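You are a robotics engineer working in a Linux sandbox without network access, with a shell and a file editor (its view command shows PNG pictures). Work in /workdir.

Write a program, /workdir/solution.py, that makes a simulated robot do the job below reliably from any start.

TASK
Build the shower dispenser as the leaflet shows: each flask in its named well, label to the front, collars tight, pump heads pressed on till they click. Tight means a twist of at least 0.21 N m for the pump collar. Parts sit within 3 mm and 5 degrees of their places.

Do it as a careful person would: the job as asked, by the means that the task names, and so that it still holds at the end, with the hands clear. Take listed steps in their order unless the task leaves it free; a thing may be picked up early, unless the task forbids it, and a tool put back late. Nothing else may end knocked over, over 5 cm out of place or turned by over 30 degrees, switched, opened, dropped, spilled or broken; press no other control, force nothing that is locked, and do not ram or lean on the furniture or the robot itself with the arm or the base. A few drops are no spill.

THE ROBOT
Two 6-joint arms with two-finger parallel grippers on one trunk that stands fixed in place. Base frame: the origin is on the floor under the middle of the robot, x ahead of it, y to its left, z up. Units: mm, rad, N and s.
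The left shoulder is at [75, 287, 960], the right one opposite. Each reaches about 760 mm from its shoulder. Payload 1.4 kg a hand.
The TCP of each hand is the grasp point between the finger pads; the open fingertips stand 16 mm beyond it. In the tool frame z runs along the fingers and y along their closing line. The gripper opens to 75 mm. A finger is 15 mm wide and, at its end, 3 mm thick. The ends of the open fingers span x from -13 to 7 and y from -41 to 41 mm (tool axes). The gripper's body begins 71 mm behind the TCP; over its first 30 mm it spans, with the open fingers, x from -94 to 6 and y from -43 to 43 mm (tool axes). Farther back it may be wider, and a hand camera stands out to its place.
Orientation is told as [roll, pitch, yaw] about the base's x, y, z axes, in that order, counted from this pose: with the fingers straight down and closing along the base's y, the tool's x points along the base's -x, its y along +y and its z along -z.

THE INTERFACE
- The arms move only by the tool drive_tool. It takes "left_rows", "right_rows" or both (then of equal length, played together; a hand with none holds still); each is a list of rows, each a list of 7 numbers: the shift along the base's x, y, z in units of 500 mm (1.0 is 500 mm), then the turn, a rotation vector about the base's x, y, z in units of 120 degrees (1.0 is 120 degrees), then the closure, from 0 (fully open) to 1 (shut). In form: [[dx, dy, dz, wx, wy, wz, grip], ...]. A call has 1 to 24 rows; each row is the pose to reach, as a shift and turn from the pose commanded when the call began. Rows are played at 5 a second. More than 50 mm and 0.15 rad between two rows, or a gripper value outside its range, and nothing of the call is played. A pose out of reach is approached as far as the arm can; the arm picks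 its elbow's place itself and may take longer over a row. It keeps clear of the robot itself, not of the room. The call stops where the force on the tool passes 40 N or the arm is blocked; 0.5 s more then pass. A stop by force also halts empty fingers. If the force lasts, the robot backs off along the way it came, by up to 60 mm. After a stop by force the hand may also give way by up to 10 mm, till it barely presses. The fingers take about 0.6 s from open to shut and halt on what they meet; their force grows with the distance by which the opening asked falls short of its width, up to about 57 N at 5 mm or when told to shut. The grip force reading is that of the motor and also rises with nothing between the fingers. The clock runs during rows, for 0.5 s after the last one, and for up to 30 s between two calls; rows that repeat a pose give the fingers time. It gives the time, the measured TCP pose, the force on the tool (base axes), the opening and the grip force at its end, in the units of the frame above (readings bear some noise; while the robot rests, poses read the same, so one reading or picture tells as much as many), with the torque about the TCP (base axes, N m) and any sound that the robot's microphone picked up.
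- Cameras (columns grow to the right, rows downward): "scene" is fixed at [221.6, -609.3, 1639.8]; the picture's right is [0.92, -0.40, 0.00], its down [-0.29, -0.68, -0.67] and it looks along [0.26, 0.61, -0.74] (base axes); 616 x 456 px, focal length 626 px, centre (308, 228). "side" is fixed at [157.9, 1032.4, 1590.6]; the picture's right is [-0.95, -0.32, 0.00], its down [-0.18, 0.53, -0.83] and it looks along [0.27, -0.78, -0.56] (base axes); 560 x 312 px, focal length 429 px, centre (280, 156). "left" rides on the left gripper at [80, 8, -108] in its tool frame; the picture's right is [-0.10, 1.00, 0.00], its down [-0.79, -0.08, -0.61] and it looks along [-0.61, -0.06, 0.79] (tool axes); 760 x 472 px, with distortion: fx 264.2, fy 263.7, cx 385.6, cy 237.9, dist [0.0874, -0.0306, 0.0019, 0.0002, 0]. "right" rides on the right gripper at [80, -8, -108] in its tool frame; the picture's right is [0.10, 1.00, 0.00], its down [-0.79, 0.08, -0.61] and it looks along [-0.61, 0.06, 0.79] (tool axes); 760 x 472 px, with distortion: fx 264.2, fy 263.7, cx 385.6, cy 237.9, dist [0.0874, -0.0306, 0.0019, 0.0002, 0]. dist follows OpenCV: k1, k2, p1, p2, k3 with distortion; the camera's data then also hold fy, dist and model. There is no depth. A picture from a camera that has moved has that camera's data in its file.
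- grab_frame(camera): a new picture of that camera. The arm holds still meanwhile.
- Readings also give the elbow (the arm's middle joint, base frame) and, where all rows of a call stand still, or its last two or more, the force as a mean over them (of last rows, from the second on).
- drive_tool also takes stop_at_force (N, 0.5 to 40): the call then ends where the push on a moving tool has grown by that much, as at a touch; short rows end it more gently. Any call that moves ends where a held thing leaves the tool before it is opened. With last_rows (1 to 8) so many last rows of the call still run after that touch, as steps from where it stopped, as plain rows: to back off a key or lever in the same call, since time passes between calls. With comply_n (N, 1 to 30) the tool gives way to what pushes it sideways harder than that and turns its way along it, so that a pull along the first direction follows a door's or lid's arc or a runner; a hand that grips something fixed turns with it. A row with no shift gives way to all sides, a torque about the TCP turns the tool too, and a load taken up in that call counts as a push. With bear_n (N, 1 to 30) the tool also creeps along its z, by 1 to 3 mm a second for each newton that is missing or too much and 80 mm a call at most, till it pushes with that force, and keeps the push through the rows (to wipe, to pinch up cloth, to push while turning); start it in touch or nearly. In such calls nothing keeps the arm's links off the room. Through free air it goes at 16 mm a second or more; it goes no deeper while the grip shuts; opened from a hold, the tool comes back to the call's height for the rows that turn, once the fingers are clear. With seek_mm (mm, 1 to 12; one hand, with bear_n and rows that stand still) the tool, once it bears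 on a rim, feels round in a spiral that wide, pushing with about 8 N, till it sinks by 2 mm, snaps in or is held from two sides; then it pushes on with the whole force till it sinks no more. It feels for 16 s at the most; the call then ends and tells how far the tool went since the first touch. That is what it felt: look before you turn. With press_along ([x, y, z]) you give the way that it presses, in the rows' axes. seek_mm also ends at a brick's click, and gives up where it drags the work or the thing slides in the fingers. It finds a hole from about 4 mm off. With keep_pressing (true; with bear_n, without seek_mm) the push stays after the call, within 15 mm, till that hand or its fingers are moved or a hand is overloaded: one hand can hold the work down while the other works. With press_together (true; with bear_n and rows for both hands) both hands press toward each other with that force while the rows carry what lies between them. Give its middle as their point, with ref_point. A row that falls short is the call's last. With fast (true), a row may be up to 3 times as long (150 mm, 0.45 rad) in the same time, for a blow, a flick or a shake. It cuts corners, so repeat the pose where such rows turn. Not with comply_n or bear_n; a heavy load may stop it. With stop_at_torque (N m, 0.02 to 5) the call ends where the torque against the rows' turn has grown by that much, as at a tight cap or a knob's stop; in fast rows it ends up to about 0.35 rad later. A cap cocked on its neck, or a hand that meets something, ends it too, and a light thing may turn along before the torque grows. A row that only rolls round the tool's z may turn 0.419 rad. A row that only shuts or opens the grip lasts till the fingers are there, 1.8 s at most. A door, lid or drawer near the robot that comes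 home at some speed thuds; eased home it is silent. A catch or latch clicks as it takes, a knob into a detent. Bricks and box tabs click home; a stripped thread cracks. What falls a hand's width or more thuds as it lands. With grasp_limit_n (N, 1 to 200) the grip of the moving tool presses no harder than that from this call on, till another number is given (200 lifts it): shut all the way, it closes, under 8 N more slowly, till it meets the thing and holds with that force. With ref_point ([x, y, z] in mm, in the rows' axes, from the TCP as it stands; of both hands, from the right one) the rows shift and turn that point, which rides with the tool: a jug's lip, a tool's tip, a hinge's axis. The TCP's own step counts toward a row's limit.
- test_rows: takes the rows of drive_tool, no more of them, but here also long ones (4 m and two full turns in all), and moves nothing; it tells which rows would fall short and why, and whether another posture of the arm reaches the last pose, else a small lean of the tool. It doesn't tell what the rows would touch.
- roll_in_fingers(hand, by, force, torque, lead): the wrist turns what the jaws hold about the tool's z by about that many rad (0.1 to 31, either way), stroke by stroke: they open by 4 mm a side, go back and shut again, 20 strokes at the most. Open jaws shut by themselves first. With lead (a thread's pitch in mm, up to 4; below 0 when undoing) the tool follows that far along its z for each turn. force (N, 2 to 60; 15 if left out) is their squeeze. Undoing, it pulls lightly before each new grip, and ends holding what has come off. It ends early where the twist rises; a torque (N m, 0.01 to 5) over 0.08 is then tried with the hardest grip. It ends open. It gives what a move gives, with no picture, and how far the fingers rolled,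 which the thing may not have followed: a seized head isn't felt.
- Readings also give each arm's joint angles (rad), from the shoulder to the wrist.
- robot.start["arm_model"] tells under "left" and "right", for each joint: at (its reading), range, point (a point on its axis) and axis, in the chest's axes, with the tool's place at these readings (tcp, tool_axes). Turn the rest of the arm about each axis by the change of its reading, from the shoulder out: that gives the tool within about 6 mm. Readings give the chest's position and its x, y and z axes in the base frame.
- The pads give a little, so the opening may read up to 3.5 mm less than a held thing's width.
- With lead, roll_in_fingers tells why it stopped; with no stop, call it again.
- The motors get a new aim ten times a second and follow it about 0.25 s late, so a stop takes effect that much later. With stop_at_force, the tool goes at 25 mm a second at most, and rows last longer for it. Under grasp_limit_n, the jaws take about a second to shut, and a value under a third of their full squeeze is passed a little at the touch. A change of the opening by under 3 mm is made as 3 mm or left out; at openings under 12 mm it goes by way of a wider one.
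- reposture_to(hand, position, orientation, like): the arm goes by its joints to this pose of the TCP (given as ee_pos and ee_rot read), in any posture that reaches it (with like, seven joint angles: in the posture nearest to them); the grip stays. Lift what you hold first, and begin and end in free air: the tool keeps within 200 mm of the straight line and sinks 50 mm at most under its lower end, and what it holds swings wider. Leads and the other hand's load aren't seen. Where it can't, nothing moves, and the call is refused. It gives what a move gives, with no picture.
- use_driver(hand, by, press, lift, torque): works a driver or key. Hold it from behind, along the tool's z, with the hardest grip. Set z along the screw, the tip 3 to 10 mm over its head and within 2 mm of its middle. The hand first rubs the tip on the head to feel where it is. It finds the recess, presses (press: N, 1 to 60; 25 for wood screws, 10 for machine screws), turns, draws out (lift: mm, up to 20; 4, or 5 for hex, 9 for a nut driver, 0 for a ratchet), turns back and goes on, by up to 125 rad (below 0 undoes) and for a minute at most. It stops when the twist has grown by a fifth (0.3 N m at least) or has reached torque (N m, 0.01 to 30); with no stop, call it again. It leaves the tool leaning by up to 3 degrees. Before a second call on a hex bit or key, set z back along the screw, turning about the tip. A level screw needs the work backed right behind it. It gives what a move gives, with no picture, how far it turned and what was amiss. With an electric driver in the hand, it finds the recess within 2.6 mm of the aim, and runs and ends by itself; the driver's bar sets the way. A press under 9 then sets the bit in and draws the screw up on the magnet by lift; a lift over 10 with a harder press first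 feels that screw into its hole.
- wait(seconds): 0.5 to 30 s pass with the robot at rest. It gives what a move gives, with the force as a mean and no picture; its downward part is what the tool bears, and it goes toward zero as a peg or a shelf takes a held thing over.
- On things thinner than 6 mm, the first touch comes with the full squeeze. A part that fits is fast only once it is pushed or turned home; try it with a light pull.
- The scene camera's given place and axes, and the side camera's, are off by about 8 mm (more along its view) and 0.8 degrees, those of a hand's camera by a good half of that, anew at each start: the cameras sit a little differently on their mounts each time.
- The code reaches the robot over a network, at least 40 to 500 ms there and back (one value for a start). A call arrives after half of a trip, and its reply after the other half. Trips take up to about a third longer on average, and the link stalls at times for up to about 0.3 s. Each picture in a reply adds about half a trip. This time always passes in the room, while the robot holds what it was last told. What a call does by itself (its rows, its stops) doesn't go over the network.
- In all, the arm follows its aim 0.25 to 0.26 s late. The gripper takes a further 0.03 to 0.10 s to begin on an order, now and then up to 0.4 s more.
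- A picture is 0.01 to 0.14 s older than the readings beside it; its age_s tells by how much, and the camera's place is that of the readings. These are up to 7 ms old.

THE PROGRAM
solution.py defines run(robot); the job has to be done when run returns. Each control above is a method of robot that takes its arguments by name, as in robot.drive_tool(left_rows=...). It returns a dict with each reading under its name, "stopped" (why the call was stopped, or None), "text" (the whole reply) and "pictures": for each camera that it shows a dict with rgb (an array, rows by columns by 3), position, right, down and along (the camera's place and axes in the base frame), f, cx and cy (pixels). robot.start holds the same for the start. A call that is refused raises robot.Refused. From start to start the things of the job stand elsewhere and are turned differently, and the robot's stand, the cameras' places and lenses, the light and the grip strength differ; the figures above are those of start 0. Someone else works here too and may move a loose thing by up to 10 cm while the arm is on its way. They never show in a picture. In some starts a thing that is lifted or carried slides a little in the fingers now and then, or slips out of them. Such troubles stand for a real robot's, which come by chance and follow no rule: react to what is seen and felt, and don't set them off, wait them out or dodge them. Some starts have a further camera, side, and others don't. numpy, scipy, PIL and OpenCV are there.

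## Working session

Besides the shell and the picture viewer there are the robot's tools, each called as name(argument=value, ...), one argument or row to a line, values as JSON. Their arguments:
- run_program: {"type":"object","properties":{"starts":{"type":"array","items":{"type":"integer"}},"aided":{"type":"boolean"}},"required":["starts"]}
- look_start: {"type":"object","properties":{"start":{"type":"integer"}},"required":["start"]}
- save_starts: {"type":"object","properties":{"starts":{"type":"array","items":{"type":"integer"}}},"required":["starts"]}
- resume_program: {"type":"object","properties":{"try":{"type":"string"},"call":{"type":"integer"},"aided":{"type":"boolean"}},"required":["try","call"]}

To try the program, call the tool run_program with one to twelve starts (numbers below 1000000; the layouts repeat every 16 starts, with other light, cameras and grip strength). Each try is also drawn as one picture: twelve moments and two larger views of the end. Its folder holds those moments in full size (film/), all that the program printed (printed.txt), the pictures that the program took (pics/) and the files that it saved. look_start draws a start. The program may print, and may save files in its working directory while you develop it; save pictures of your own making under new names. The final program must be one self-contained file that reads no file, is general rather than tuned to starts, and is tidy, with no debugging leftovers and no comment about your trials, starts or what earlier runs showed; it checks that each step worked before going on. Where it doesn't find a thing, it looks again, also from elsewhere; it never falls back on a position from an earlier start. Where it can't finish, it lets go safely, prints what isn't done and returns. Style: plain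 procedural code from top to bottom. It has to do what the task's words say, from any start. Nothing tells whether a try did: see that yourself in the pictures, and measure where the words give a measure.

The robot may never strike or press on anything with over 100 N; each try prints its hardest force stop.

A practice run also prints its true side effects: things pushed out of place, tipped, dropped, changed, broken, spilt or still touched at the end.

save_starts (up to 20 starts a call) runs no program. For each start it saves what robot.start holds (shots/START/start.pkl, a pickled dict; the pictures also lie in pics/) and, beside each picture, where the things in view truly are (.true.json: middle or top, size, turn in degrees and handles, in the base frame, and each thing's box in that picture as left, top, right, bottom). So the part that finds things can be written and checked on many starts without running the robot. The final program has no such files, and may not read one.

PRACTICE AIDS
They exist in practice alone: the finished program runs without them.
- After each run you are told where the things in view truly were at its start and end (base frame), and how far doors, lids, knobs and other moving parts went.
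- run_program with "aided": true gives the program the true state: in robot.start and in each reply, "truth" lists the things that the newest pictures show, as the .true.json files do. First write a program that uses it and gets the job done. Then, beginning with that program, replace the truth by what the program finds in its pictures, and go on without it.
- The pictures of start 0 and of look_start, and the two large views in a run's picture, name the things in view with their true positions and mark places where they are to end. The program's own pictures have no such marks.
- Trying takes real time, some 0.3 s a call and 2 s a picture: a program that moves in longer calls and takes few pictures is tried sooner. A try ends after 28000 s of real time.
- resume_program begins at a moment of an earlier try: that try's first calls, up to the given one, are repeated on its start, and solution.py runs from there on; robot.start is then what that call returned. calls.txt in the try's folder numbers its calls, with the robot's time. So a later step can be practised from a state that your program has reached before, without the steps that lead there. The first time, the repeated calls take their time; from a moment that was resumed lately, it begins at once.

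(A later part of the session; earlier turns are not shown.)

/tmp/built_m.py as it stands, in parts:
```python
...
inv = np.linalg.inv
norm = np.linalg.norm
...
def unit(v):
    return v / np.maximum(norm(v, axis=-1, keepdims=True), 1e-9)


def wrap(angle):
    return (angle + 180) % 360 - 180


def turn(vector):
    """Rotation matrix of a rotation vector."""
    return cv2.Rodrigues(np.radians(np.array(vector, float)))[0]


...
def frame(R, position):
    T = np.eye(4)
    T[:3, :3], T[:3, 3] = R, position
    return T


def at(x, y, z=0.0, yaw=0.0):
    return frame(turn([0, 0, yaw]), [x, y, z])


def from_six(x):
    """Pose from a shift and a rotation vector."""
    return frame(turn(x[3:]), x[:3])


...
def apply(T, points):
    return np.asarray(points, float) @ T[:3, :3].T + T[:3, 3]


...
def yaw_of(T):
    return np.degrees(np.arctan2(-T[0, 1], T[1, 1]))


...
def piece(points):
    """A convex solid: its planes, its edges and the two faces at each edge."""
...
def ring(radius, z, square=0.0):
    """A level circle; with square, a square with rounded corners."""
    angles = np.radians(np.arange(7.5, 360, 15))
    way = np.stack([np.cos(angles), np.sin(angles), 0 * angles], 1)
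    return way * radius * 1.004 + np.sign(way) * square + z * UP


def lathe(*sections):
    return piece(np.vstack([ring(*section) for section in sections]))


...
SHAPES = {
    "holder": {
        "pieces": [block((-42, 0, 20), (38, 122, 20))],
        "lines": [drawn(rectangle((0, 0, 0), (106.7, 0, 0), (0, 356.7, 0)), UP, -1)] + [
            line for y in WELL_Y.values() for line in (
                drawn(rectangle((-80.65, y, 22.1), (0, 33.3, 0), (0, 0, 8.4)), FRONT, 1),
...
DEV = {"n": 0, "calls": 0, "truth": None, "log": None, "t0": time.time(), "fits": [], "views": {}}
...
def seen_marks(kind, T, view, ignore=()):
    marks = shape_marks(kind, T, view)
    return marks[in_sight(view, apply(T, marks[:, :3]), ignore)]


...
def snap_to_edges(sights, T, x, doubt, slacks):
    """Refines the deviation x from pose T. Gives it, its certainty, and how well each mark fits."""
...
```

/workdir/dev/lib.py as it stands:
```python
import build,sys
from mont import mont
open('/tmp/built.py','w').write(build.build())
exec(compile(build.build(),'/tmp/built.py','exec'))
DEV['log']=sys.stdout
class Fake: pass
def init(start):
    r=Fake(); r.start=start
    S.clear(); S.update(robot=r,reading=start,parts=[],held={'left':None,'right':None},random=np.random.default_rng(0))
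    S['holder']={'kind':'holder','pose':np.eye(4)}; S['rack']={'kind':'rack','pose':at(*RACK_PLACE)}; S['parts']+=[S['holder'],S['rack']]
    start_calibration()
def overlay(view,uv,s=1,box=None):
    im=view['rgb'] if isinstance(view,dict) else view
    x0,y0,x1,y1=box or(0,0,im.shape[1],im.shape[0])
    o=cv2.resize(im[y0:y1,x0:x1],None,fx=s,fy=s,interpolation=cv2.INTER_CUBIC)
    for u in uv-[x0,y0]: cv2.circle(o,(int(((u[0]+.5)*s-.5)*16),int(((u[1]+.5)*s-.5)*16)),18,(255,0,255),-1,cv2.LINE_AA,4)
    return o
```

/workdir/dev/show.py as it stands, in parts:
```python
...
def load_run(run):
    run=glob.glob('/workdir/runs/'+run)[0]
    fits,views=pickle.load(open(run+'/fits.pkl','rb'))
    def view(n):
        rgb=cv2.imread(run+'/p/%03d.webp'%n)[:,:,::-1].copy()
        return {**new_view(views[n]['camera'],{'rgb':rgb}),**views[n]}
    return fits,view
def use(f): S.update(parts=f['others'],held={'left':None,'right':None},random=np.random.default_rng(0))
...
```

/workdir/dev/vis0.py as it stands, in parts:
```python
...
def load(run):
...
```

```bash
cd /workdir/dev; python3 - <<'E'
import pickle
rec=pickle.load(open('/workdir/runs/011_start4/rec.pkl','rb'))
for i in range(160,170):
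    n,kw,r=rec[i]
    print(i,r.get('clock'),[(t['centre'],t['tilt']) for t in r.get('truth') or [] if 'collar' in t['name']])
print([(t['name'],t.get('centre'),t.get('size')) for t in rec[0][2]['truth'] if not any(w in t['name'] for w in('pump','flask'))])
E
./seg 011_start4 168 232 " cal | ink |fit#.*(stem|head|rack)" | cut -c1-220 | grep -vE "^\[(17[5-9]|18[0-9]|20[5-9]|21[0-9]|22[0-4])\]"
```

```text
160 220.5 [([476.0, -179.0, 763.0], 0), ([544.0, -177.0, 763.0], 0), ([612.0, -176.0, 763.0], 0)]
161 222.2 [([476.0, -180.0, 763.0], 0), ([544.0, -177.0, 763.0], 0), ([612.0, -176.0, 763.0], 0)]
162 224.2 [([476.0, -180.0, 811.0], 0), ([544.0, -177.0, 763.0], 0), ([612.0, -176.0, 763.0], 0)]
163 226.4 [([476.0, -180.0, 811.0], 0), ([544.0, -177.0, 763.0], 0), ([612.0, -176.0, 763.0], 0)]
164 229.7 [([348.0, 116.0, 121.0], 163), ([544.0, -177.0, 763.0], 0), ([612.0, -176.0, 763.0], 0)]
165 231.2 [([231.0, 126.0, 17.0], 90), ([544.0, -177.0, 763.0], 0), ([612.0, -176.0, 763.0], 0)]
166 None [([231.0, 126.0, 17.0], 90), ([544.0, -177.0, 763.0], 0), ([612.0, -176.0, 763.0], 0)]
167 None [([231.0, 126.0, 17.0], 90), ([544.0, -177.0, 763.0], 0), ([612.0, -176.0, 763.0], 0)]
168 233.7 [([231.0, 126.0, 17.0], 90), ([544.0, -177.0, 763.0], 0), ([612.0, -176.0, 763.0], 0)]
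169 237.6 [([231.0, 126.0, 17.0], 90), ([544.0, -177.0, 763.0], 0), ([612.0, -176.0, 763.0], 0)]
[('dispenser holder', [505.0, 77.0, 772.0], [244.0, 76.0, 40.0]), ('dispenser kit board', [547.0, 78.0, 766.0], [720.0, 220.0, 52.0])]
[168] r 1 [-46.5 77 188.8] 29.5 55.1 lag [-1.3 -0.3 -0.6 -0.2] F [-0.2,0.8,0.2] Tz 0 w 74.9 0 
[168] watch right [-10 -275 30] 10 42 300 0
[169] r 15 [-109.3 -286.3 172.4] 10 28.3 lag [0.8 -0.4 -0.1 -0.2] F [0.7,-0.4,-0.6] Tz -0.04 w 74.9 0 
[172] fit#33 collar [50,51,52] dx [0.2 -0.2 0 0 -0 -0.1] -> [58.4 -255.4 0.1 -0 -0 -4.6] 0.62
[172] fit#34 collar [50,51,52] dx [-0.1 0.1 0 0 -0 -0] -> [-9.9 -255.4 0.1 -0 -0 -0.3] 0.68
[172] search collar [(-9.9,-255.4,1,0.57),(58.4,-255.4,-3,0.54),(4.9,-319.9,5,0.31),(-65.6,-336.7,3,0.31),(87.2,-337.6,3,0.31)]
[172] STOCK [('head',88,-331,-105,''),('head',-67,-336,105,''),('head',6,-321,0,''),('collar',58,-255,-5,''),('collar',-10,-255,0,''),('collar',-10,-255,1,'')]
[172] grip shampoo collar 32.9
[172] TAKE collar right 15 55
[173] r 4 [-56.6 -267.1 50.5] 15.3 54.8 lag [-0.7 0 1.8 0.1] F [-1.3,0.3,1.8] Tz 0.01 w 74.9 0 
[174] r 1 [-56.7 -266.7 49.2] 15.2 54.7 lag [-0.8 0.4 0.5 0] F [0.4,0,0.8] Tz -0.03 w 51.2 0 
[190] r 2 [-48.1 76.2 141.1] 29.8 56.5 lag [3.5 4.7 8.6 -0.1] F [1.4,0.9,3.6] Tz 0.02 w 33 27 
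[190] LEFT 0.66 [([-39.2,80.4,130],14,1)]
[191] r 2 [-48.3 76.9 142.1] 29.8 56.9 lag [-0.2 0.7 1 0] F [1.5,0.9,0.8] Tz -0.01 w 33 28 
[192] r 1 [-48.7 76.8 141.8] 29.9 56.6 lag [-0.6 0.6 0.7 0.1] F [0.2,-1.5,-0.7] Tz 0.02 w 45.2 0 
[193] r 5 [-84.9 55.6 167.5] 30 56.4 lag [-0.2 -0.2 -1.8 0.1] F [1.8,1.4,-0.2] Tz 0 w 45.2 0 
[195] fit#39 collar [57,58] dx [1.4 0.7 -1 -1.4 -0.4 -0] -> [-39.9 82.3 119.7 -0.8 0.9 -0.2] 0.46
[195] SITS collar [0.46 2.43 0.71 -0.93 -0.78 0.19] [([-38.2,81.4,130],14,0)]
[195] CHECKPOINT fit the conditioner collar call 195
[195] grip conditioner collar 37.13
[195] TAKE collar right 15 45
[196] r 16 [-47.4 -265.2 59.7] 14.5 45.3 lag [-0.9 -0.1 1 -0.3] F [-0.5,0.1,1.6] Tz 0 w 45.2 0 
[197] r 1 [-47.7 -264.8 59.5] 14.9 45.3 lag [-1.2 0.3 0.8 0] F [0.1,-0.8,-0.4] Tz 0.03 w 51.2 0 
[198] fit#40 collar [59] dx [-4.9 -3.6 -0 0 -0 0] -> [-14.7 -258.9 0 -0 -0 -0.3] 0.15
[198] TROUBLE the collar is no longer its place
[198] CHECKPOINT fit the conditioner collar call 198
[198] watch right [-10 -275 30] 10 42 300 0
[199] r 4 [-111.6 -286.3 171.2] 10.1 27.9 lag [-1 -0.1 -0.3 0.1] F [1.4,1.6,-0.4] Tz 0.05 w 51.2 0 
[200] r 1 [-111.1 -286.8 171.6] 10.2 27.9 lag [-0.5 -0.6 0.1 0.3] F [-0.5,0.7,-1.1] Tz -0.02 w 74.9 0 
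[203] fit#44 collar [60,61,62] dx [0 -0.1 0 0 -0 0] -> [58.4 -255.5 0.1 -0 -0 -4.5] 0.68
[203] fit#45 collar [60,61,62] dx [0.5 -3 0 0 -0 -0] -> [-9.4 -258.4 0.1 -0 -0 -0.4] 0.15
[203] search collar [(58.4,-255.5,-1,0.57),(95.4,-329.6,-1,0.37),(4.5,-320,5,0.32),(-65.4,-337.1,2,0.31),(76.5,-242.1,-2,0.25)]
[203] STOCK [('head',88,-331,-105,''),('head',-67,-336,105,''),('head',6,-321,0,''),('collar',58,-255,-5,''),('collar',58,-255,-1,'')]
[203] grip conditioner collar 34.09
[203] TAKE collar right 15 45
[204] r 6 [19.8 -265.8 57.8] 14.7 44.9 lag [-1.9 -0.9 0.7 -0] F [-2.7,0,0.9] Tz -0.02 w 74.9 0 
[225] r 5 [-68.7 -27.2 177.5] 44 45.3 lag [-0.1 0.4 0.1 -0.2] F [1.8,2.3,0] Tz -0.03 w 45.2 0 
[227] fit#50 collar [67,68] dx [-0.5 -0.4 -1.5 -0 -0.6 0] -> [-40.5 0.5 119.6 -1.2 -0.3 -0.7] 0.48
[227] SITS collar [0.04 0.22 0.65 0.35 -1.17 0.02] [([-41,0.4,130],29,0)]
[227] CHECKPOINT fit the shower gel collar call 227
[227] grip shower gel collar 38.23
[227] TAKE collar right 15 35
[228] r 14 [29.8 -262.9 64] 15.6 35.2 lag [-0.6 0.5 0.7 0.3] F [-2.6,-0.2,-0.2] Tz 0 w 45.2 0 
[229] r 1 [29.3 -263.3 62.7] 15.3 34.8 lag [-1.1 0.1 -0.6 0.1] F [1.7,0.5,0.7] Tz 0 w 51.2 0 
[230] fit#51 collar [69] dx [0.7 1.6 0 0 0 0] -> [59.2 -253.9 0 -0 -0 -1.2] 0.1
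[230] TROUBLE the collar is no longer its place
[230] CHECKPOINT fit the shower gel collar call 230
[230] watch right [-10 -275 30] 10 42 300 0
[231] r 6 [-110.4 -285.5 173.4] 10.1 28.3 lag [-0.1 0.4 0.3 0.1] F [2.9,0.1,-0.1] Tz 0.02 w 51.2 0 
[232] r 1 [-110.6 -285.4 174] 10.1 28.3 lag [-0.3 0.5 1 0.2] F [2.5,0.3,0.5] Tz -0.01 w 74.9 0 
```

```bash
cd /workdir/dev; for s in 10 14; do grep -E "STROKE|stroke" ../runs/011_start$s/log.txt | ./lg | sed -E 's/STROKE//' | awk '{printf "%s; ", $0} END {print ""}' | sed -E 's/\[\(\[//g; s/\)\]//g' | cut -c1-2600; done; ./seg 011_start10 580 588; grep -E "PRESS|snap|SITS head" ../runs/011_start10/log.txt ../runs/011_start14/log.txt -h | ./lg | cut -c1-150 | tail -48
```

```text
[311] stroke ((59.63291871460362),'left',15,35,-85); [320]  120.87 25 -41.2,80.5,130],29,0),([-41.2,80.5,67],0,0; [326]  120.51 25 -40.2,80.5,129],-90,0),([-40.2,80.5,67],-2,0; [331]  119.51 25 -40.2,80.5,128],151,0),([-40.2,80.5,67],-2,0; [336]  118.84 25 -40.2,80.5,127],32,0),([-40.2,80.5,67],-2,0; [341]  118.14 25 -40.2,80.5,126],-86,0),([-40.2,80.5,67],-2,0; [347]  116.86 25 -40.2,80.5,125],154,0),([-40.2,80.5,67],-2,0; [353]  115.96 25 -40.2,80.5,124],36,0),([-40.2,80.5,67],-2,0; [359]  114.91 25 -40.2,80.5,123],-83,0),([-40.2,80.5,67],-2,0; [364]  113.45 25 -40.2,80.5,122],158,0),([-40.2,80.5,67],-2,0; [370]  113.21 25 -40.2,81.5,121],40,0),([-40.2,81.5,67],0,0; [376]  113.4 25 -39.2,81.4,121],26,0),([-39.2,81.4,67],0,0; [382]  112.47 25 -40.2,80.5,121],21,0),([-40.2,80.5,67],-1,0; [388] stroke ((34.747906230645235),'left',20,25,-90); [395]  119.39 25 -40,-0.6,130],7,0),([-40,-0.6,67],0,0; [401]  118.46 25 -41,0.4,129],-105,0),([-41,0.4,67],0,0; [407]  118.81 25 -40,0.4,128],141,0),([-40,0.4,67],-2,0; [412]  117.42 25 -40,0.4,127],26,0),([-40,0.4,67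],-2,0; [419]  116.59 25 -40,0.4,126],-89,0),([-40,0.4,67],-2,0; [425]  115.92 25 -40,0.4,125],157,0),([-40,0.4,67],-2,0; [430]  115.02 25 -40,0.4,124],42,0),([-40,0.4,67],-2,0; [435]  114.06 25 -40,0.4,123],-72,0),([-40,0.4,67],-2,0; [440]  113.16 25 -40,0.4,122],174,0),([-40,0.4,67],-2,0; [446]  113.61 25 -40,0.4,122],59,0),([-40,0.4,67],-2,0; [451]  112.02 25 -40,0.4,121],4,0),([-40,0.4,67],2,0; [457] stroke ((4.6201245954211485),'right',25,80,-25); [465]  119.47 25 -38.8,-79.7,130],-27,0),([-38.8,-79.7,67],0,0; [471]  118.59 25 -39.8,-79.7,129],-133,0),([-39.8,-79.7,67],-1,0; [477]  117.72 25 -39.8,-79.7,128],122,0),([-39.8,-79.7,67],-2,0; [483]  118.33 25 -39.8,-79.7,127],17,0),([-39.8,-79.7,67],-2,0; [489]  117.29 25 -39.8,-79.7,127],-88,0),([-39.8,-79.7,67],-2,0; [495]  116.54 25 -39.8,-79.7,126],167,0),([-39.8,-79.7,67],-2,0; [501]  115.89 25 -39.8,-79.7,125],63,0),([-39.8,-79.7,67],-2,0; [507]  115.3 25 -39.8,-79.7,124],-42,0),([-39.8,-79.7,67],-2,0; [513]  114.89 25 -39.8,-79.7,123],-147,0),([-39.8,-79.7,67],-2,0; [519]  113.54 25 -39.8,-79.7,122],108,0),([-39.8,-79.7,67],-2,0; [525]  112.97 25 -39.8,-79.7,121],3,0),([-39.8,-79.7,67],-2,0; [531]  112.67 25 -39.8,-79.7,121],-31,0),([-39.8,-79.7,67],1,0; [536]  112.8 25 -40.8,-79.6,121],-33,0),([-40.8,-79.6,67],-1,0; [541]  112.68 25 -39.8,-79.7,121],-34,0),([-39.8,-79.7,67],2,0; [546]  112.88 25 -39.8,-79.7,121],-36,0),([-39.8,-79.7,67],2,0; [551]  112.5 25 -40.8,-79.6,121],-36,0),([-40.8,-79.6,67],2,0; 
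[351] stroke ((59.81195474127418),'left',15,45,-75); [359]  120.98 25 -39.1,80.8,130],-30,0),([-39.1,80.8,67],0,0; [365]  119.61 25 -40,79.7,129],-150,0),([-40,79.7,67],-2,0; [370]  118.98 25 -40,79.7,128],92,0),([-40,79.7,67],-2,0; [380]  118.66 25 -40,79.7,127],-28,0),([-40,79.7,67],-2,0; [385]  117.97 25 -40,79.7,126],-148,0),([-40,79.7,67],-2,0; [390]  117.08 25 -40,79.7,125],95,0),([-40,79.7,67],-2,0; [395]  115.97 25 -40,79.7,124],-24,0),([-40,79.7,67],-2,0; [400]  115.41 25 -40,79.7,123],-144,0),([-40,79.7,67],-2,0; [405]  114.03 25 -40,79.7,122],98,0),([-40,79.7,67],-2,0; [410]  113.68 25 -40,79.7,121],-21,0),([-40,79.7,67],-2,0; [416]  113.83 25 -40,79.7,121],-34,0),([-40,79.7,67],0,0; [422]  113.5 25 -40,79.7,121],-37,0),([-40,79.7,67],0,0; [428]  112.95 25 -41,79.6,121],-39,0),([-41,79.6,67],1,0; [438]  113.52 25 -40,79.7,121],-40,0),([-40,79.7,67],0,0; [445]  113.34 25 -40,79.7,121],-40,0),([-40,79.7,67],0,0; [450]  112.75 25 -39.9,78.7,121],-41,0),([-39.9,78.7,67],0,0; [456]  113.74 25 -40,79.7,121],-40,0),([-40,79.7,67],0,0; [462]  112.96 25 -40,79.7,121],-40,0),([-40,79.7,67],0,0; [468]  113.39 25 -40,79.7,121],-40,0),([-40,79.7,67],0,0; [474]  113.43 25 -40,79.7,121],-40,0),([-40,79.7,67],0,0; [481]  113.12 25 -40,79.7,121],-40,0),([-40,79.7,67],0,0; [487]  112.97 25 -40,79.7,121],-40,0),([-40,79.7,67],0,0; [492]  113.77 25 -40,79.7,121],-41,0),([-40,79.7,67],0,0; [498]  113.53 25 -40,79.7,121],-41,0),([-40,79.7,67],0,0; [504]  113.27 25 -40,79.7,121],-42,0),([-40,79.7,67],-2,0; [510]  113.53 25 -40,79.7,121],-41,0),([-40,79.7,67],0,0; [516]  113.16 25 -40,79.7,121],-41,0),([-40,79.7,67],0,0; [521]  113.02 25 -41,79.6,121],-42,0),([-41,79.6,67],-1,0; [527]  113.44 25 -40,79.7,121],-41,0),([-40,79.7,67],0,0; [533]  113.69 25 -40,79.7,121],-41,0),([-40,79.7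,67],0,0; [545] stroke ((59.744307810230296),'left',15,45,-75); [553]  113.67 25 -40,79.7,121],-41,0),([-40,79.7,67],0,0; [559]  113.17 25 -40,79.7,121],-41,0),([-40,79.7,67],0,0; [566]  113.33 25 -40,79.7,121],-41,0),([-40,79.7,67],0,0; [571]  113.39 25 -40,79.7,121],-41,0),([-40,79.7,67],0,0; [577]  113.08 25 -41,79.6,121],-40,0),([-41,79.6,67],1,0; [584]  113.77 25 -40,79.7,121],-41,0),([-40,79.7,67],0,0; [590]  113.58 25 -40,79.7,121],-41,0),([-40,79.7,67],0,0; [596]  113.23 25 -40,79.7,121],-41,0),([-40,79.7,67],0,0; [602]  114 25 -40,79.7,121],-41,0),([-40,79.7,67],0,0; [608]  112.4 25 -41,79.6,121],-40,0),([-41,79.6,67],1,0; [615] stroke ((-34.7732041426969),'left',25,35,-35); [622]  119.29 25 -40.3,0.1,130],-166,0),([-40.3,0.1,67],0,0; [628]  118.61 25 -40.3,0.1,130],125,0),([-40.
[580] r 1 [-44.4 77.7 181.9] 29.3 49.6 lag [3.9 2.7 6.4 -0] F [-2.5,-2.9,0.7] Tz 0 w 26.6 53 
[582] fit#97 head [138,139] dx [0.1 0 -0.1 0.2 -0.5 -4.6] -> [-40.1 79.7 156.4 -0.6 -0 -5.4] 0.51
[582] LEFT 2.4 [([-51.2,80.8,170],-2,0)]
[583] r 8 [-43.4 76.2 173] 33.5 49.5 lag [18.3 14.7 30.7 -0.5] F [-2,-0.5,10.9] Tz -0.03 w 26.6 53 
[583] PRESS 8 [0 0 0] [([-51.2,80.8,164],3,0)]
[584] r 7 [-46.3 76.1 169.3] 34 48.8 lag [31.7 27.7 46.8 -0.5] F [0.1,-1.6,14.6] Tz -0.03 w 26.6 54 
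[584] PRESS 15 [-1.21 -0.26 1.74] [([-51.2,79.8,163],3,0)]
[585] r 7 [-48.2 74 161.3] 33.7 47.9 lag [45.4 44.4 58.3 -0.6] F [0.1,-0.6,19.2] Tz 0.02 w 26.6 53 ['heard: snap']
[585] PRESS 21 [-1.18 -1.23 1.5] [([-51.2,79.8,159],3,0)]
[586] r 7 [-50 72.4 154.3] 33.6 47.4 lag [59.5 59.7 67 -0.7] F [3.6,2.8,21.9] Tz 0.01 w 26.6 52 
[586] PRESS 26 [-1.13 -1.59 0.42] [([-52.3,78.9,159],2,0)]
[587] r 5 [-49.9 71.5 152.1] 33.6 47.1 lag [66.8 66.4 73.8 -0.7] F [0.9,1.3,26.7] Tz 0.01 w 26.6 53 
[587] PRESS 29 [1.08 0.03 -2.04] [([-52.3,78.9,159],2,0)]
[588] r 5 [-38.3 80.9 171.2] 33.2 52.2 lag [85.3 82.2 99.5 -1.2] F [-4.1,-2.6,7.5] Tz -0.02 w 26.6 53 @1: the arm was blocked
[588] TROUBLE the right hand stopped short (@1: the arm was blocked)
[588] CHECKPOINT fit the shampoo head call 588
[588] watch left [-41 80.58 178] -61.24 15 260 36
[612] PRESS 29 [-3.8 -4.57 10.02] [([-52.2,79.9,160],5,1)]
[613] PRESS 31 [-3.8 -4.51 12] [([-52.2,79.9,160],5,1)]
[619] SITS head [-0.77 -0.73 -0.32 -0.95 -0.73 1.06] [([-53.2,79.9,160],7,1)]
[641] r 8 [-42 -0.6 165.7] 34.9 38.6 lag [16.4 13.5 15.3 0.9] F [-3.3,-2.8,21.2] Tz -0.01 w 26.6 52 ['heard: snap',]
[641] PRESS 8 [0 0 0] [([-50,1.7,159],1,1)]
[642] PRESS 15 [-2.03 -1.62 3] [([-50,1.7,159],1,1)]
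[643] PRESS 21 [-2.08 -1.44 6] [([-50,1.7,159],1,1)]
[644] PRESS 26 [-2.21 -1.62 9] [([-50,1.7,159],1,1)]
[645] PRESS 29 [-1.91 -1.8 11.76] [([-50,1.7,159],1,1)]
[646] PRESS 31 [-3.81 -3.07 12.3] [([-50,1.7,159],1,1)]
[652] SITS head [0.04 1.78 -0.65 0.07 -0.4 1.9] [([-51,0.8,159],2,1)]
[681] r 7 [-42.7 -80.6 166.5] 30.5 28.3 lag [11.3 7.4 6.8 0.6] F [-2.8,-0.9,24.5] Tz -0.01 w 26.6 53 ['heard: snap',]
[681] PRESS 8 [0 0 0] [([-50.8,-78.3,159],0,0)]
[682] PRESS 15 [-1.69 -0.49 3] [([-50.8,-78.3,159],0,0)]
[683] PRESS 21 [-2.18 -0.54 6] [([-50.8,-78.3,159],0,0)]
[684] PRESS 26 [-3.93 -1.03 9] [([-50.8,-79.3,159],0,0)]
[685] PRESS 29 [-5.62 -1.4 12] [([-50.8,-79.3,159],0,0)]
[686] PRESS 31 [-5.44 -1.28 14.94] [([-50.8,-79.3,159],0,0)]
[692] SITS head [-0.17 1.39 -0.88 -0.19 0.31 -0.08] [([-50.8,-78.3,159],-1,0)]
[927] PRESS 8 [0 0 0] [([-51.2,80.4,164],-1,3)]
[928] r 8 [-50 73.4 164.7] 30.9 55.5 lag [33.9 29.3 47.5 -1.3] F [1.4,1.7,16] Tz 0.02 w 26.7 57 ['heard: snap']
[928] PRESS 15 [-1.94 -1.75 2.34] [([-52,79.2,159],-1,2)]
[929] PRESS 21 [-1.2 -0.66 2.94] [([-53,79.1,159],-1,2)]
[930] PRESS 26 [-0.76 -0.25 2.64] [([-53,79.1,159],-1,3)]
[931] PRESS 29 [0.76 0.86 0.12] [([-52.9,78.1,159],-1,3)]
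[947] PRESS 8 [0 0 0] [([-51.4,82.3,160],0,0)]
[948] PRESS 15 [-1.9 -1.57 3] [([-52.2,80.2,159],0,0)]
[949] PRESS 21 [-2.7 -3.27 6] [([-52.2,80.2,159],-1,0)]
[950] PRESS 26 [-3.61 -3.9 7.2] [([-52.2,80.2,159],-1,0)]
[951] PRESS 29 [-4.1 -4.43 8.88] [([-52.2,80.2,159],-1,0)]
[952] PRESS 31 [-4.26 -4.02 10.86] [([-51.2,80.4,159],-1,0)]
[958] SITS head [-1.1 -0.59 -0.43 -0.21 -0.23 0.1] [([-53,79.1,159],1,0)]
[976] r 8 [-42.7 -3.4 167.3] 33.4 38.1 lag [16.6 10.8 13.7 0.4] F [-3.9,-3.2,22.6] Tz -0.02 w 26.7 57 ['heard: snap',]
[976] PRESS 8 [0 0 0] [([-50.5,0.9,160],2,1)]
[977] PRESS 15 [-2.15 -2.13 3] [([-50.5,0.9,159],2,1)]
[978] PRESS 21 [-4.14 -2.74 6] [([-50.5,0.9,159],2,1)]
[979] PRESS 26 [-5.74 -4.28 9] [([-50.5,0.9,159],2,0)]
[980] PRESS 29 [-7.09 -5.31 12] [([-50.5,0.9,159],2,0)]
[981] PRESS 31 [-6.2 -3.84 14.76] [([-50.5,0.9,159],2,0)]
[987] SITS head [0.07 2.7 -0.29 -0.08 -0.64 1.54] [([-51.5,0.7,159],2,0)]
[1070] r 7 [-40.8 -79.6 165.4] 31.7 29.5 lag [12.9 7.5 6.1 1.3] F [-1.5,-0.4,24.6] Tz 0.04 w 26.7 57 ['heard: snap',]
[1070] PRESS 8 [0 0 0] [([-50.8,-78.8,159],0,0)]
[1071] PRESS 15 [-0.87 -0.32 3] [([-50.8,-78.8,159],0,0)]
[1072] PRESS 21 [-1.48 -0.26 6] [([-50.8,-78.8,159],0,0)]
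[1073] PRESS 26 [-1.52 -0.45 9] [([-50.8,-78.8,159],0,0)]
[1074] PRESS 29 [-1.7 -0.46 12] [([-49.8,-78.7,159],0,0)]
[1075] PRESS 31 [-2.63 -1.45 15] [([-49.8,-78.7,159],0,0)]
[1081] SITS head [0.77 -2.54 0.18 1.74 -0.07 2.28] [([-51,-84.9,160],1,2)]
```

```bash
cd /workdir/dev; ./seg 011_start14 1076 1081; ./seg 011_start14 252 254;  ./seg 011_start14 311 319 " cal | ink |head|rack| r "; ./seg 011_start10 76 82; grep -E "^\[(376|541|320)\|.*fit#" ../runs/011_start10/log.txt | ./lg; ./seg 011_start10 245 297 " cal | ink | r " | cut -c1-130
```

```text
[1076] r 5 [-37.6 -77.7 170.5] 31.4 30.3 lag [5.8 3.5 0.9 1.1] F [-2.3,-0.4,18.7] Tz 0.04 w 26.7 57
[1077] r 1 [-37.3 -77.1 170.2] 31.9 30.3 lag [0.4 0.5 -0.4 0.5] F [-4.7,-1.7,20.9] Tz -0.08 w 26.7 57
[1078] r 1 [-44.6 -82.4 153.1] 32 26.6 lag [-7.8 -4 -17.1 0.5] F [1.3,1.1,0.5] Tz 0 w 39.6 0
[1079] r 4 [-71.2 -99.9 177.4] 32.8 22.9 lag [-8.3 -5.3 -19.9 0.8] F [3,1.2,0.9] Tz 0.04 w 39.8 0
[1081] fit#199 head [248,249] dx [-1.8 -5.1 3.2 1.5 -0.2 0.7] -> [-39.1 -82.2 146.2 -0 -1.7 2.1] 0.63
[1081] SITS head [0.77 -2.54 0.18 1.74 -0.07 2.28] [([-51,-84.9,160],1,2)]
[252] r 7 [-51.1 -266.9 53.6] 14.5 50.1 lag [-0.3 -0.5 0.8 -0.2] F [0.6,0.8,1.6] Tz -0.01 w 24.8 0 
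[253] r 1 [-51.1 -266.7 53.1] 14.7 50.2 lag [-0.2 -0.3 0.3 -0] F [-0.3,-0.2,1.2] Tz 0.01 w 50.8 0 
[254] fit#48 collar [66] dx [0.7 -1.3 0 0 0 -0] -> [-9.2 -256.6 0 -0 -0 1.6] 0.24
[254] TROUBLE the collar is no longer its place
[254] CHECKPOINT fit the shampoo collar call 254
[254] watch right [-10 -275 30] 10 42 300 0
[313] fit#65 collar [84] dx [-0.6 -4.1 -0 0 -0 0] -> [-60 -270.5 0 -0 -0 -1] 0.07
[313] TROUBLE the collar is no longer its place
[313] CHECKPOINT fit the shower gel collar call 313
[313] watch right [-10 -275 30] 10 42 300 0
[318] fit#69 collar [85,86,87] dx [1.2 1.2 0 -0 0 -0] -> [-58.1 -265.2 0.1 -0 -0 -1] 0.05
[318] search collar [(26.8,-283.4,-1,0.58),(26.9,-283.4,2,0.41),(74.5,-320.6,0,0.35),(5.6,-320.6,-3,0.32),(-62.4,-322.1,3,0.3)]
[318] grip shower gel collar 35.37
[318] TAKE collar right 90 30
[76] l 13 [-69 250.9 145.1] -0.6 20 lag [1.2 -0.6 0.3 -0.3] F [0.9,-0.1,0] Tz 0 w 61.4 0 
[77] l 1 [-69 250.5 145.2] -0.3 20 lag [1.2 -1 0.4 -0] F [0.8,1.1,-1] Tz 0.02 w 67.4 0 
[78] fit#16 flask [26] dx [-0.3 -3 -0 0 -0 -0.1] -> [-58.9 248.8 2.4 0.1 0.7 -0.3] 0.33
[79] l 5 [-51.1 249.3 90] -0.2 19.9 lag [0.3 -0.4 2.9 0.1] F [-2.2,0.6,0.2] Tz 0 w 67.4 0 
[80] l 1 [-50.2 248.6 87.7] -0.2 20.2 lag [0.3 -0.6 3.1 0.1] F [0.5,0.4,1.2] Tz 0 w 67.4 0 
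[81] fit#17 flask [27] dx [0 0.2 -0 0 0 0] -> [-58.9 249 2.4 0.1 0.7 -0.3] 0.3
[82] l 7 [-74.4 249.2 153.3] -0.4 20.1 lag [-0.4 0.4 -0.2 -0.1] F [0.1,-0.1,-1.4] Tz -0.03 w 67.4 0 
[82] TROUBLE the flask is not between the fingers
[82] CHECKPOINT fit the shower gel flask call 82
[82] watch left [-20 250 60] -45 32 330 0
[320] fit#54 collar [89] dx [-0.7 -0.5 1.4 0 -0 -0] -> [-42 79.4 120.9 -1 1.2 -0.8] 0.43
[376] fit#64 collar [99] dx [0.6 -0.6 0.6 0 0 0] -> [-41.9 79 113.4 -1.1 1.1 -0.8] 0.45
[541] fit#90 collar [129] dx [0.3 0.1 -0.1 0 0 -0] -> [-40.3 -82.1 112.7 -0.7 -0.1 -0.3] 0.48
[247] fit#43 collar [67] dx [-0.1 -0.6 0 0 -0 -0] -> [-20.9 -247 0.1 -0 -0 9.8] 0.44
[251] fit#44 collar [68] dx [-0.1 -0.2 0 0 -0 -0] -> [-20.9 -247.2 0.1 -0 -0 9.8] 0.49
[254] watch left [-39.77 -79.34 163] -50.4 15 300 0
[255] l 3 [-144.8 34.1 242.7] -51.1 54.6 lag [-1.3 -1.9 -1.9 -0.3] F [-1.4,1,-0.7] Tz -0.02 w 74.6 0 
[258] fit#45 collar [69,70] dx [2.3 0.9 -0.3 0.3 -0.8 0] -> [-41.8 -78.2 172.1 -1.4 -0 -0.1] 0.68
[265] fit#46 collar [71,72] dx [-0.8 -0.5 0.3 -1.2 1.9 0.1] -> [-36.9 -77.9 128.8 0.7 0.3 -0.2] 0.51
[265] LEFT 9.77 [([-35.7,-77.8,139],-25,2)]
[271] fit#47 collar [73,74] dx [-0.7 -0.3 0.3 -0.5 1.8 0] -> [-37.6 -78.3 129 1 -0.1 -0.5] 0.54
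[271] LEFT 10.04 [([-36.8,-78.8,139],-26,2)]
[277] fit#48 collar [75,76] dx [-0.5 -0.2 0.1 -0.9 1.8 0] -> [-37.6 -78.2 129 0.1 0.1 -0.3] 0.57
[277] LEFT 10.04 [([-36.7,-77.8,139],-26,1)]
[282] fit#49 collar [77,78] dx [-1.2 -0.7 0.4 -2.3 4.2 0] -> [-35.5 -77.1 129.2 2.6 1.3 -0.3] 0.53
[282] LEFT 10.23 [([-33.7,-76.9,140],-26,3)]
[288] fit#50 collar [79,80] dx [-0.5 -0 -0.6 0.9 -1.5 0] -> [-37.1 -77.5 128 -3.1 -2 0.2] 0.42
[288] LEFT 9.02 [([-36.7,-77.8,139],-26,2)]
[295] fit#51 collar [81,82] dx [-1.1 -0.7 1.1 -3.9 6.6 -0.1] -> [-36 -77 127.6 4.9 3.3 -0.5] 0.58
[295] LEFT 8.64 [([-34.7,-76.8,138],-27,6)]
[296] TROUBLE the collar does not go in
[296] CHECKPOINT fit the shower gel collar call 296
[296] watch left [-39.77 -79.34 163] -50.56 15 300 0
```

```bash
cd /workdir/dev; python3 show.py 011_start10:54,64,90,17 011_start14:48 011_start13:56; grep -E " ink |STOCK" ../runs/011_start10/log.txt | awk -F'[][|]' '$2<=82' | grep -E "gel|STOCK" | ./lg | tr '\n' ';' | sed 's/ink shower gel//g'
```

```text
[4]  left 4 0 0.52 -0 0.04;[4]  left 4 3 0.66 -0.01 0.07;[4] STOCK [('conditioner',30,255,0,array([0.26,0 ,0 ,0])),('shampoo',-64,200,0,array([0.47,0 ,0 ,0])),('shower gel',-58,326,155,array([0 ,0 ,-0.14,-0.07]))];[8] STOCK [('stem',-78,-190,0,''),('stem',-10,-191,0,''),('stem',58,-190,0,''),('head',74,-321,-1,''),('head',6,-321,0,''),('head',74,-321,0,''),('collar',-21,-246,10,''),('collar',-78,-255,0,''),('collar',76,-259,4,'')];[60]  left 22 3 0.94 -0 0.1;[62]  left 23 3 1.45 0 0.1;[67]  left 24 3 1.61 -0.05 0.1;[75]  left 25 3 0.96 -0.01 0.1;[78]  left 26 0 0.97 0.33 0.1;
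```

View /workdir/v/a.png

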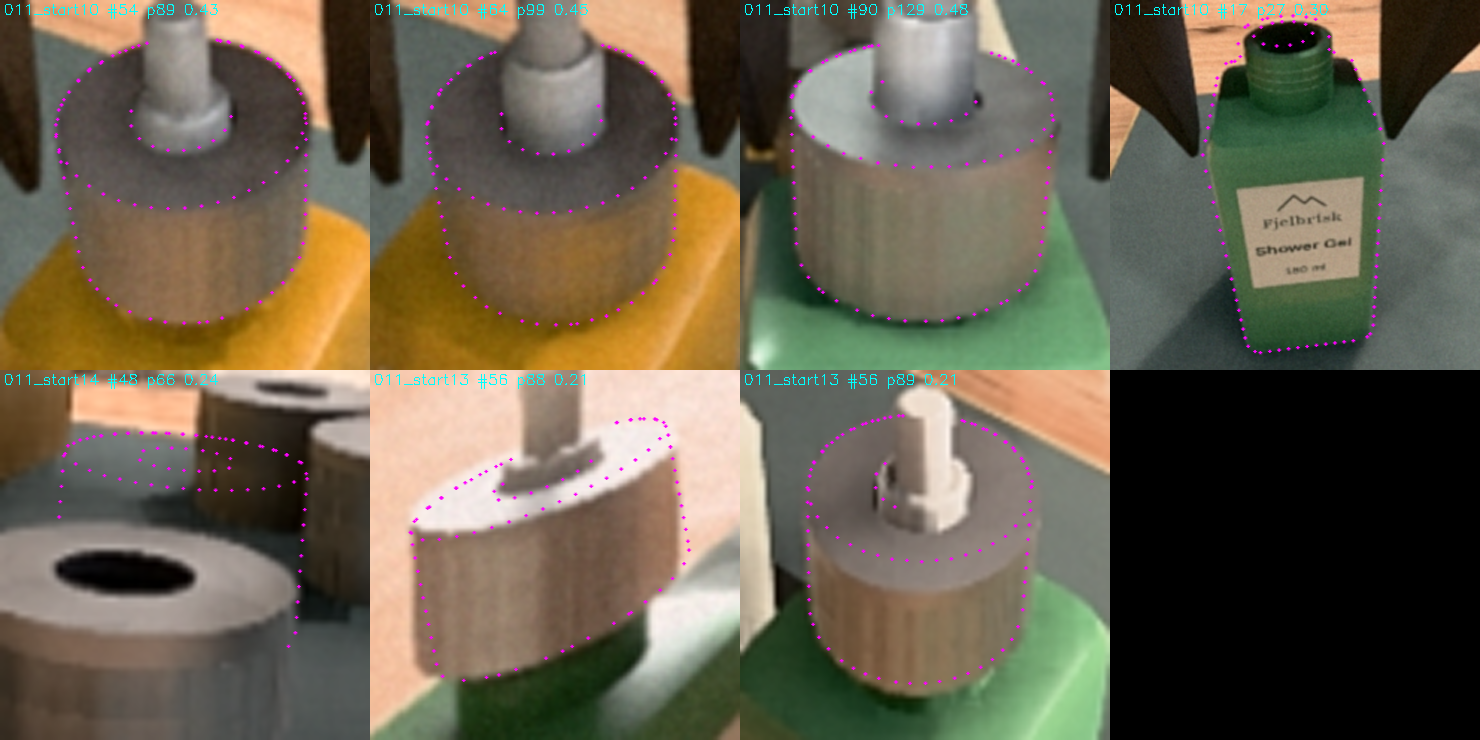

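```bash
cd /workdir/dev; cat > t17.py <<'E'
from show import *
DEV['quiet']=True
def tube(a,b,r):
    a,b=np.array(a,float),np.array(b,float); d=unit(b-a); R=turn([0,np.degrees(np.arctan2(d[0],d[2])),0])
    return piece(apply(frame(R,a),np.vstack([ring(r,-.6),ring(r,norm(b-a)+.6)])))
def head(p):
    r0,r1,z1,z2,r2,rs,zs,xa,xb,zb,xc,zc=p
    SHAPES['head']['pieces']=[lathe((r0,0),(r0,17)),lathe((r1,z1),(r1,z2),(r2,29)),tube((-10,0,zs),(xa,0,zs),rs),tube((xa,0,zs),(xb,0,zb),rs),tube((xb,0,zb),(xc,0,zc),rs)]
data=[]
for run in ['011_start10','011_start14']:
    fits,view=load_run(run); rec=pickle.load(open(f'/workdir/runs/{run}/rec.pkl','rb'))
    b=[t for t in rec[0][2]['truth'] if 'board' in t['name']][0]; B=at(*b['centre'][:2],752,b['yaw']+90)
    for k,f in enumerate(fits):
        if f['kind']=='head' and len(f['views'])<=2 and f['match']>.3:
            tr=[t for t in rec[f['call']][2]['truth'] if 'head' in t['name']]
            t=min(tr,key=lambda t:norm(apply(inv(B),t['centre'])-apply(f['T'],(-11.5,0,14.5))))
            data.append((f,[view(n) for n in f['views']],wrap(t['yaw']-b['yaw']),run[-2:],k))
def ev(show=False):
    tot=0; out=[]
    for f,vs,ty,run,k in data:
        use(f); T=f['T']; sp=np.diag([2,2,2 if T[2,3]>10 else .1,1 if T[2,3]>10 else .1,1 if T[2,3]>10 else .1,6.])**2
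        si=[(v,m) for v in vs for m in [seen_marks('head',T,v)] if len(m)>12]
        x,_,w=snap_to_edges(si,T,np.zeros(6),sp,(1.3,.9,.7)); tot+=w.mean(); out.append(round(wrap(yaw_of(T@from_six(x))-ty)))
        if show: f['T']=T@from_six(x)
    if show: print(round(tot/len(data),3),out)
    return tot/len(data)
print([(r,k,len(vs)) for f,vs,ty,r,k in data]); ev(True)
p=np.array([8.7,14,17,27,12,3.3,22.5,-28,-32.5,20.5,-34.5,16.]); head(p); best=ev(True)
for st in (1,.5,.25):
    for i in range(len(p)):
        for s in (1,-1):
            while True:
                q=p.copy(); q[i]+=s*st*(.4 if i in(0,1,5) else 1); head(q); e=ev()
                if e>best+2e-4: best,p=e,q
                else: break
    head(p); best=ev(True); print(p)
E
OMP_NUM_THREADS=1 timeout 570 python3 t17.py | ./lg
```

```text
[('10',93,1),('10',94,1),('10',95,2),('10',96,2),('10',97,2),('10',98,2),('10',99,2),('10',100,2),('10',101,2),('10',102,2),('10',103,1),('10',104,1),('10',105,2),('10',106,2),('10',107,2),('10',108,2),('10',112,1),('10',113,1),('10',114,2),('10',115,2),('10',116,2),('14',172,1),('14',173,1),('14',174,2),('14',175,2),('14',176,2),('14',177,2),('14',178,2),('14',179,2),('14',180,2),('14',181,1),('14',182,1),('14',183,2),('14',184,2),('14',185,2),('14',186,1),('14',187,1),('14',188,2),('14',189,2),('14',190,2),('14',191,2),('14',192,2),('14',193,2),('14',194,2),('14',195,2),('14',196,2),('14',197,2),('14',198,2),('14',199,2)]
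0.579 [0,1,0,1,-4,-6,-10,-12,-5,-7,1,1,-1,-2,-1,0,0,1,0,0,0,2,1,0,1,0,0,-3,0,-2,2,1,-1,-2,0,0,1,1,1,1,2,1,0,1,0,0,0,1,1]
0.592 [1,1,-3,1,-3,-5,-6,-12,-4,-3,0,0,-2,-2,-2,-1,0,0,0,0,0,1,1,0,0,1,-2,0,0,-1,0,1,-1,-2,0,0,0,0,0,0,0,0,-1,0,-1,0,0,0,0]
0.62 [1,1,-4,1,-3,-4,-5,-12,-3,-2,0,0,-2,-2,-1,0,0,0,0,0,0,2,2,0,-2,1,-2,0,0,-1,0,1,-2,-2,-1,0,0,0,0,0,0,0,0,0,-1,0,0,0,0]
[8.7 13.6 17 27 12 3.3 22.5 -29 -32.5 20.5 -34.5 17]
0.632 [1,1,-6,1,-3,-5,-6,-11,-5,-3,1,1,-2,-2,-1,0,0,0,0,0,0,2,1,0,-4,1,-3,-1,0,-1,1,1,-2,-2,-1,0,0,0,-1,0,0,0,-1,-1,-1,-1,0,0,0]
[8.7 13.6 17 27 12 3.3 22.5 -28.5 -33 21 -34 17]
0.642 [1,1,-6,2,-3,-5,-6,-10,-5,-3,1,1,-1,-1,-1,0,0,1,0,0,0,2,1,1,-4,1,-3,-1,0,-2,1,1,-2,-2,-1,0,1,0,0,0,0,0,0,0,-1,0,0,0,0]
[8.8 13.7 17 27.25 12 3.2 22.5 -28.5 -33 21 -34.25 17]
```

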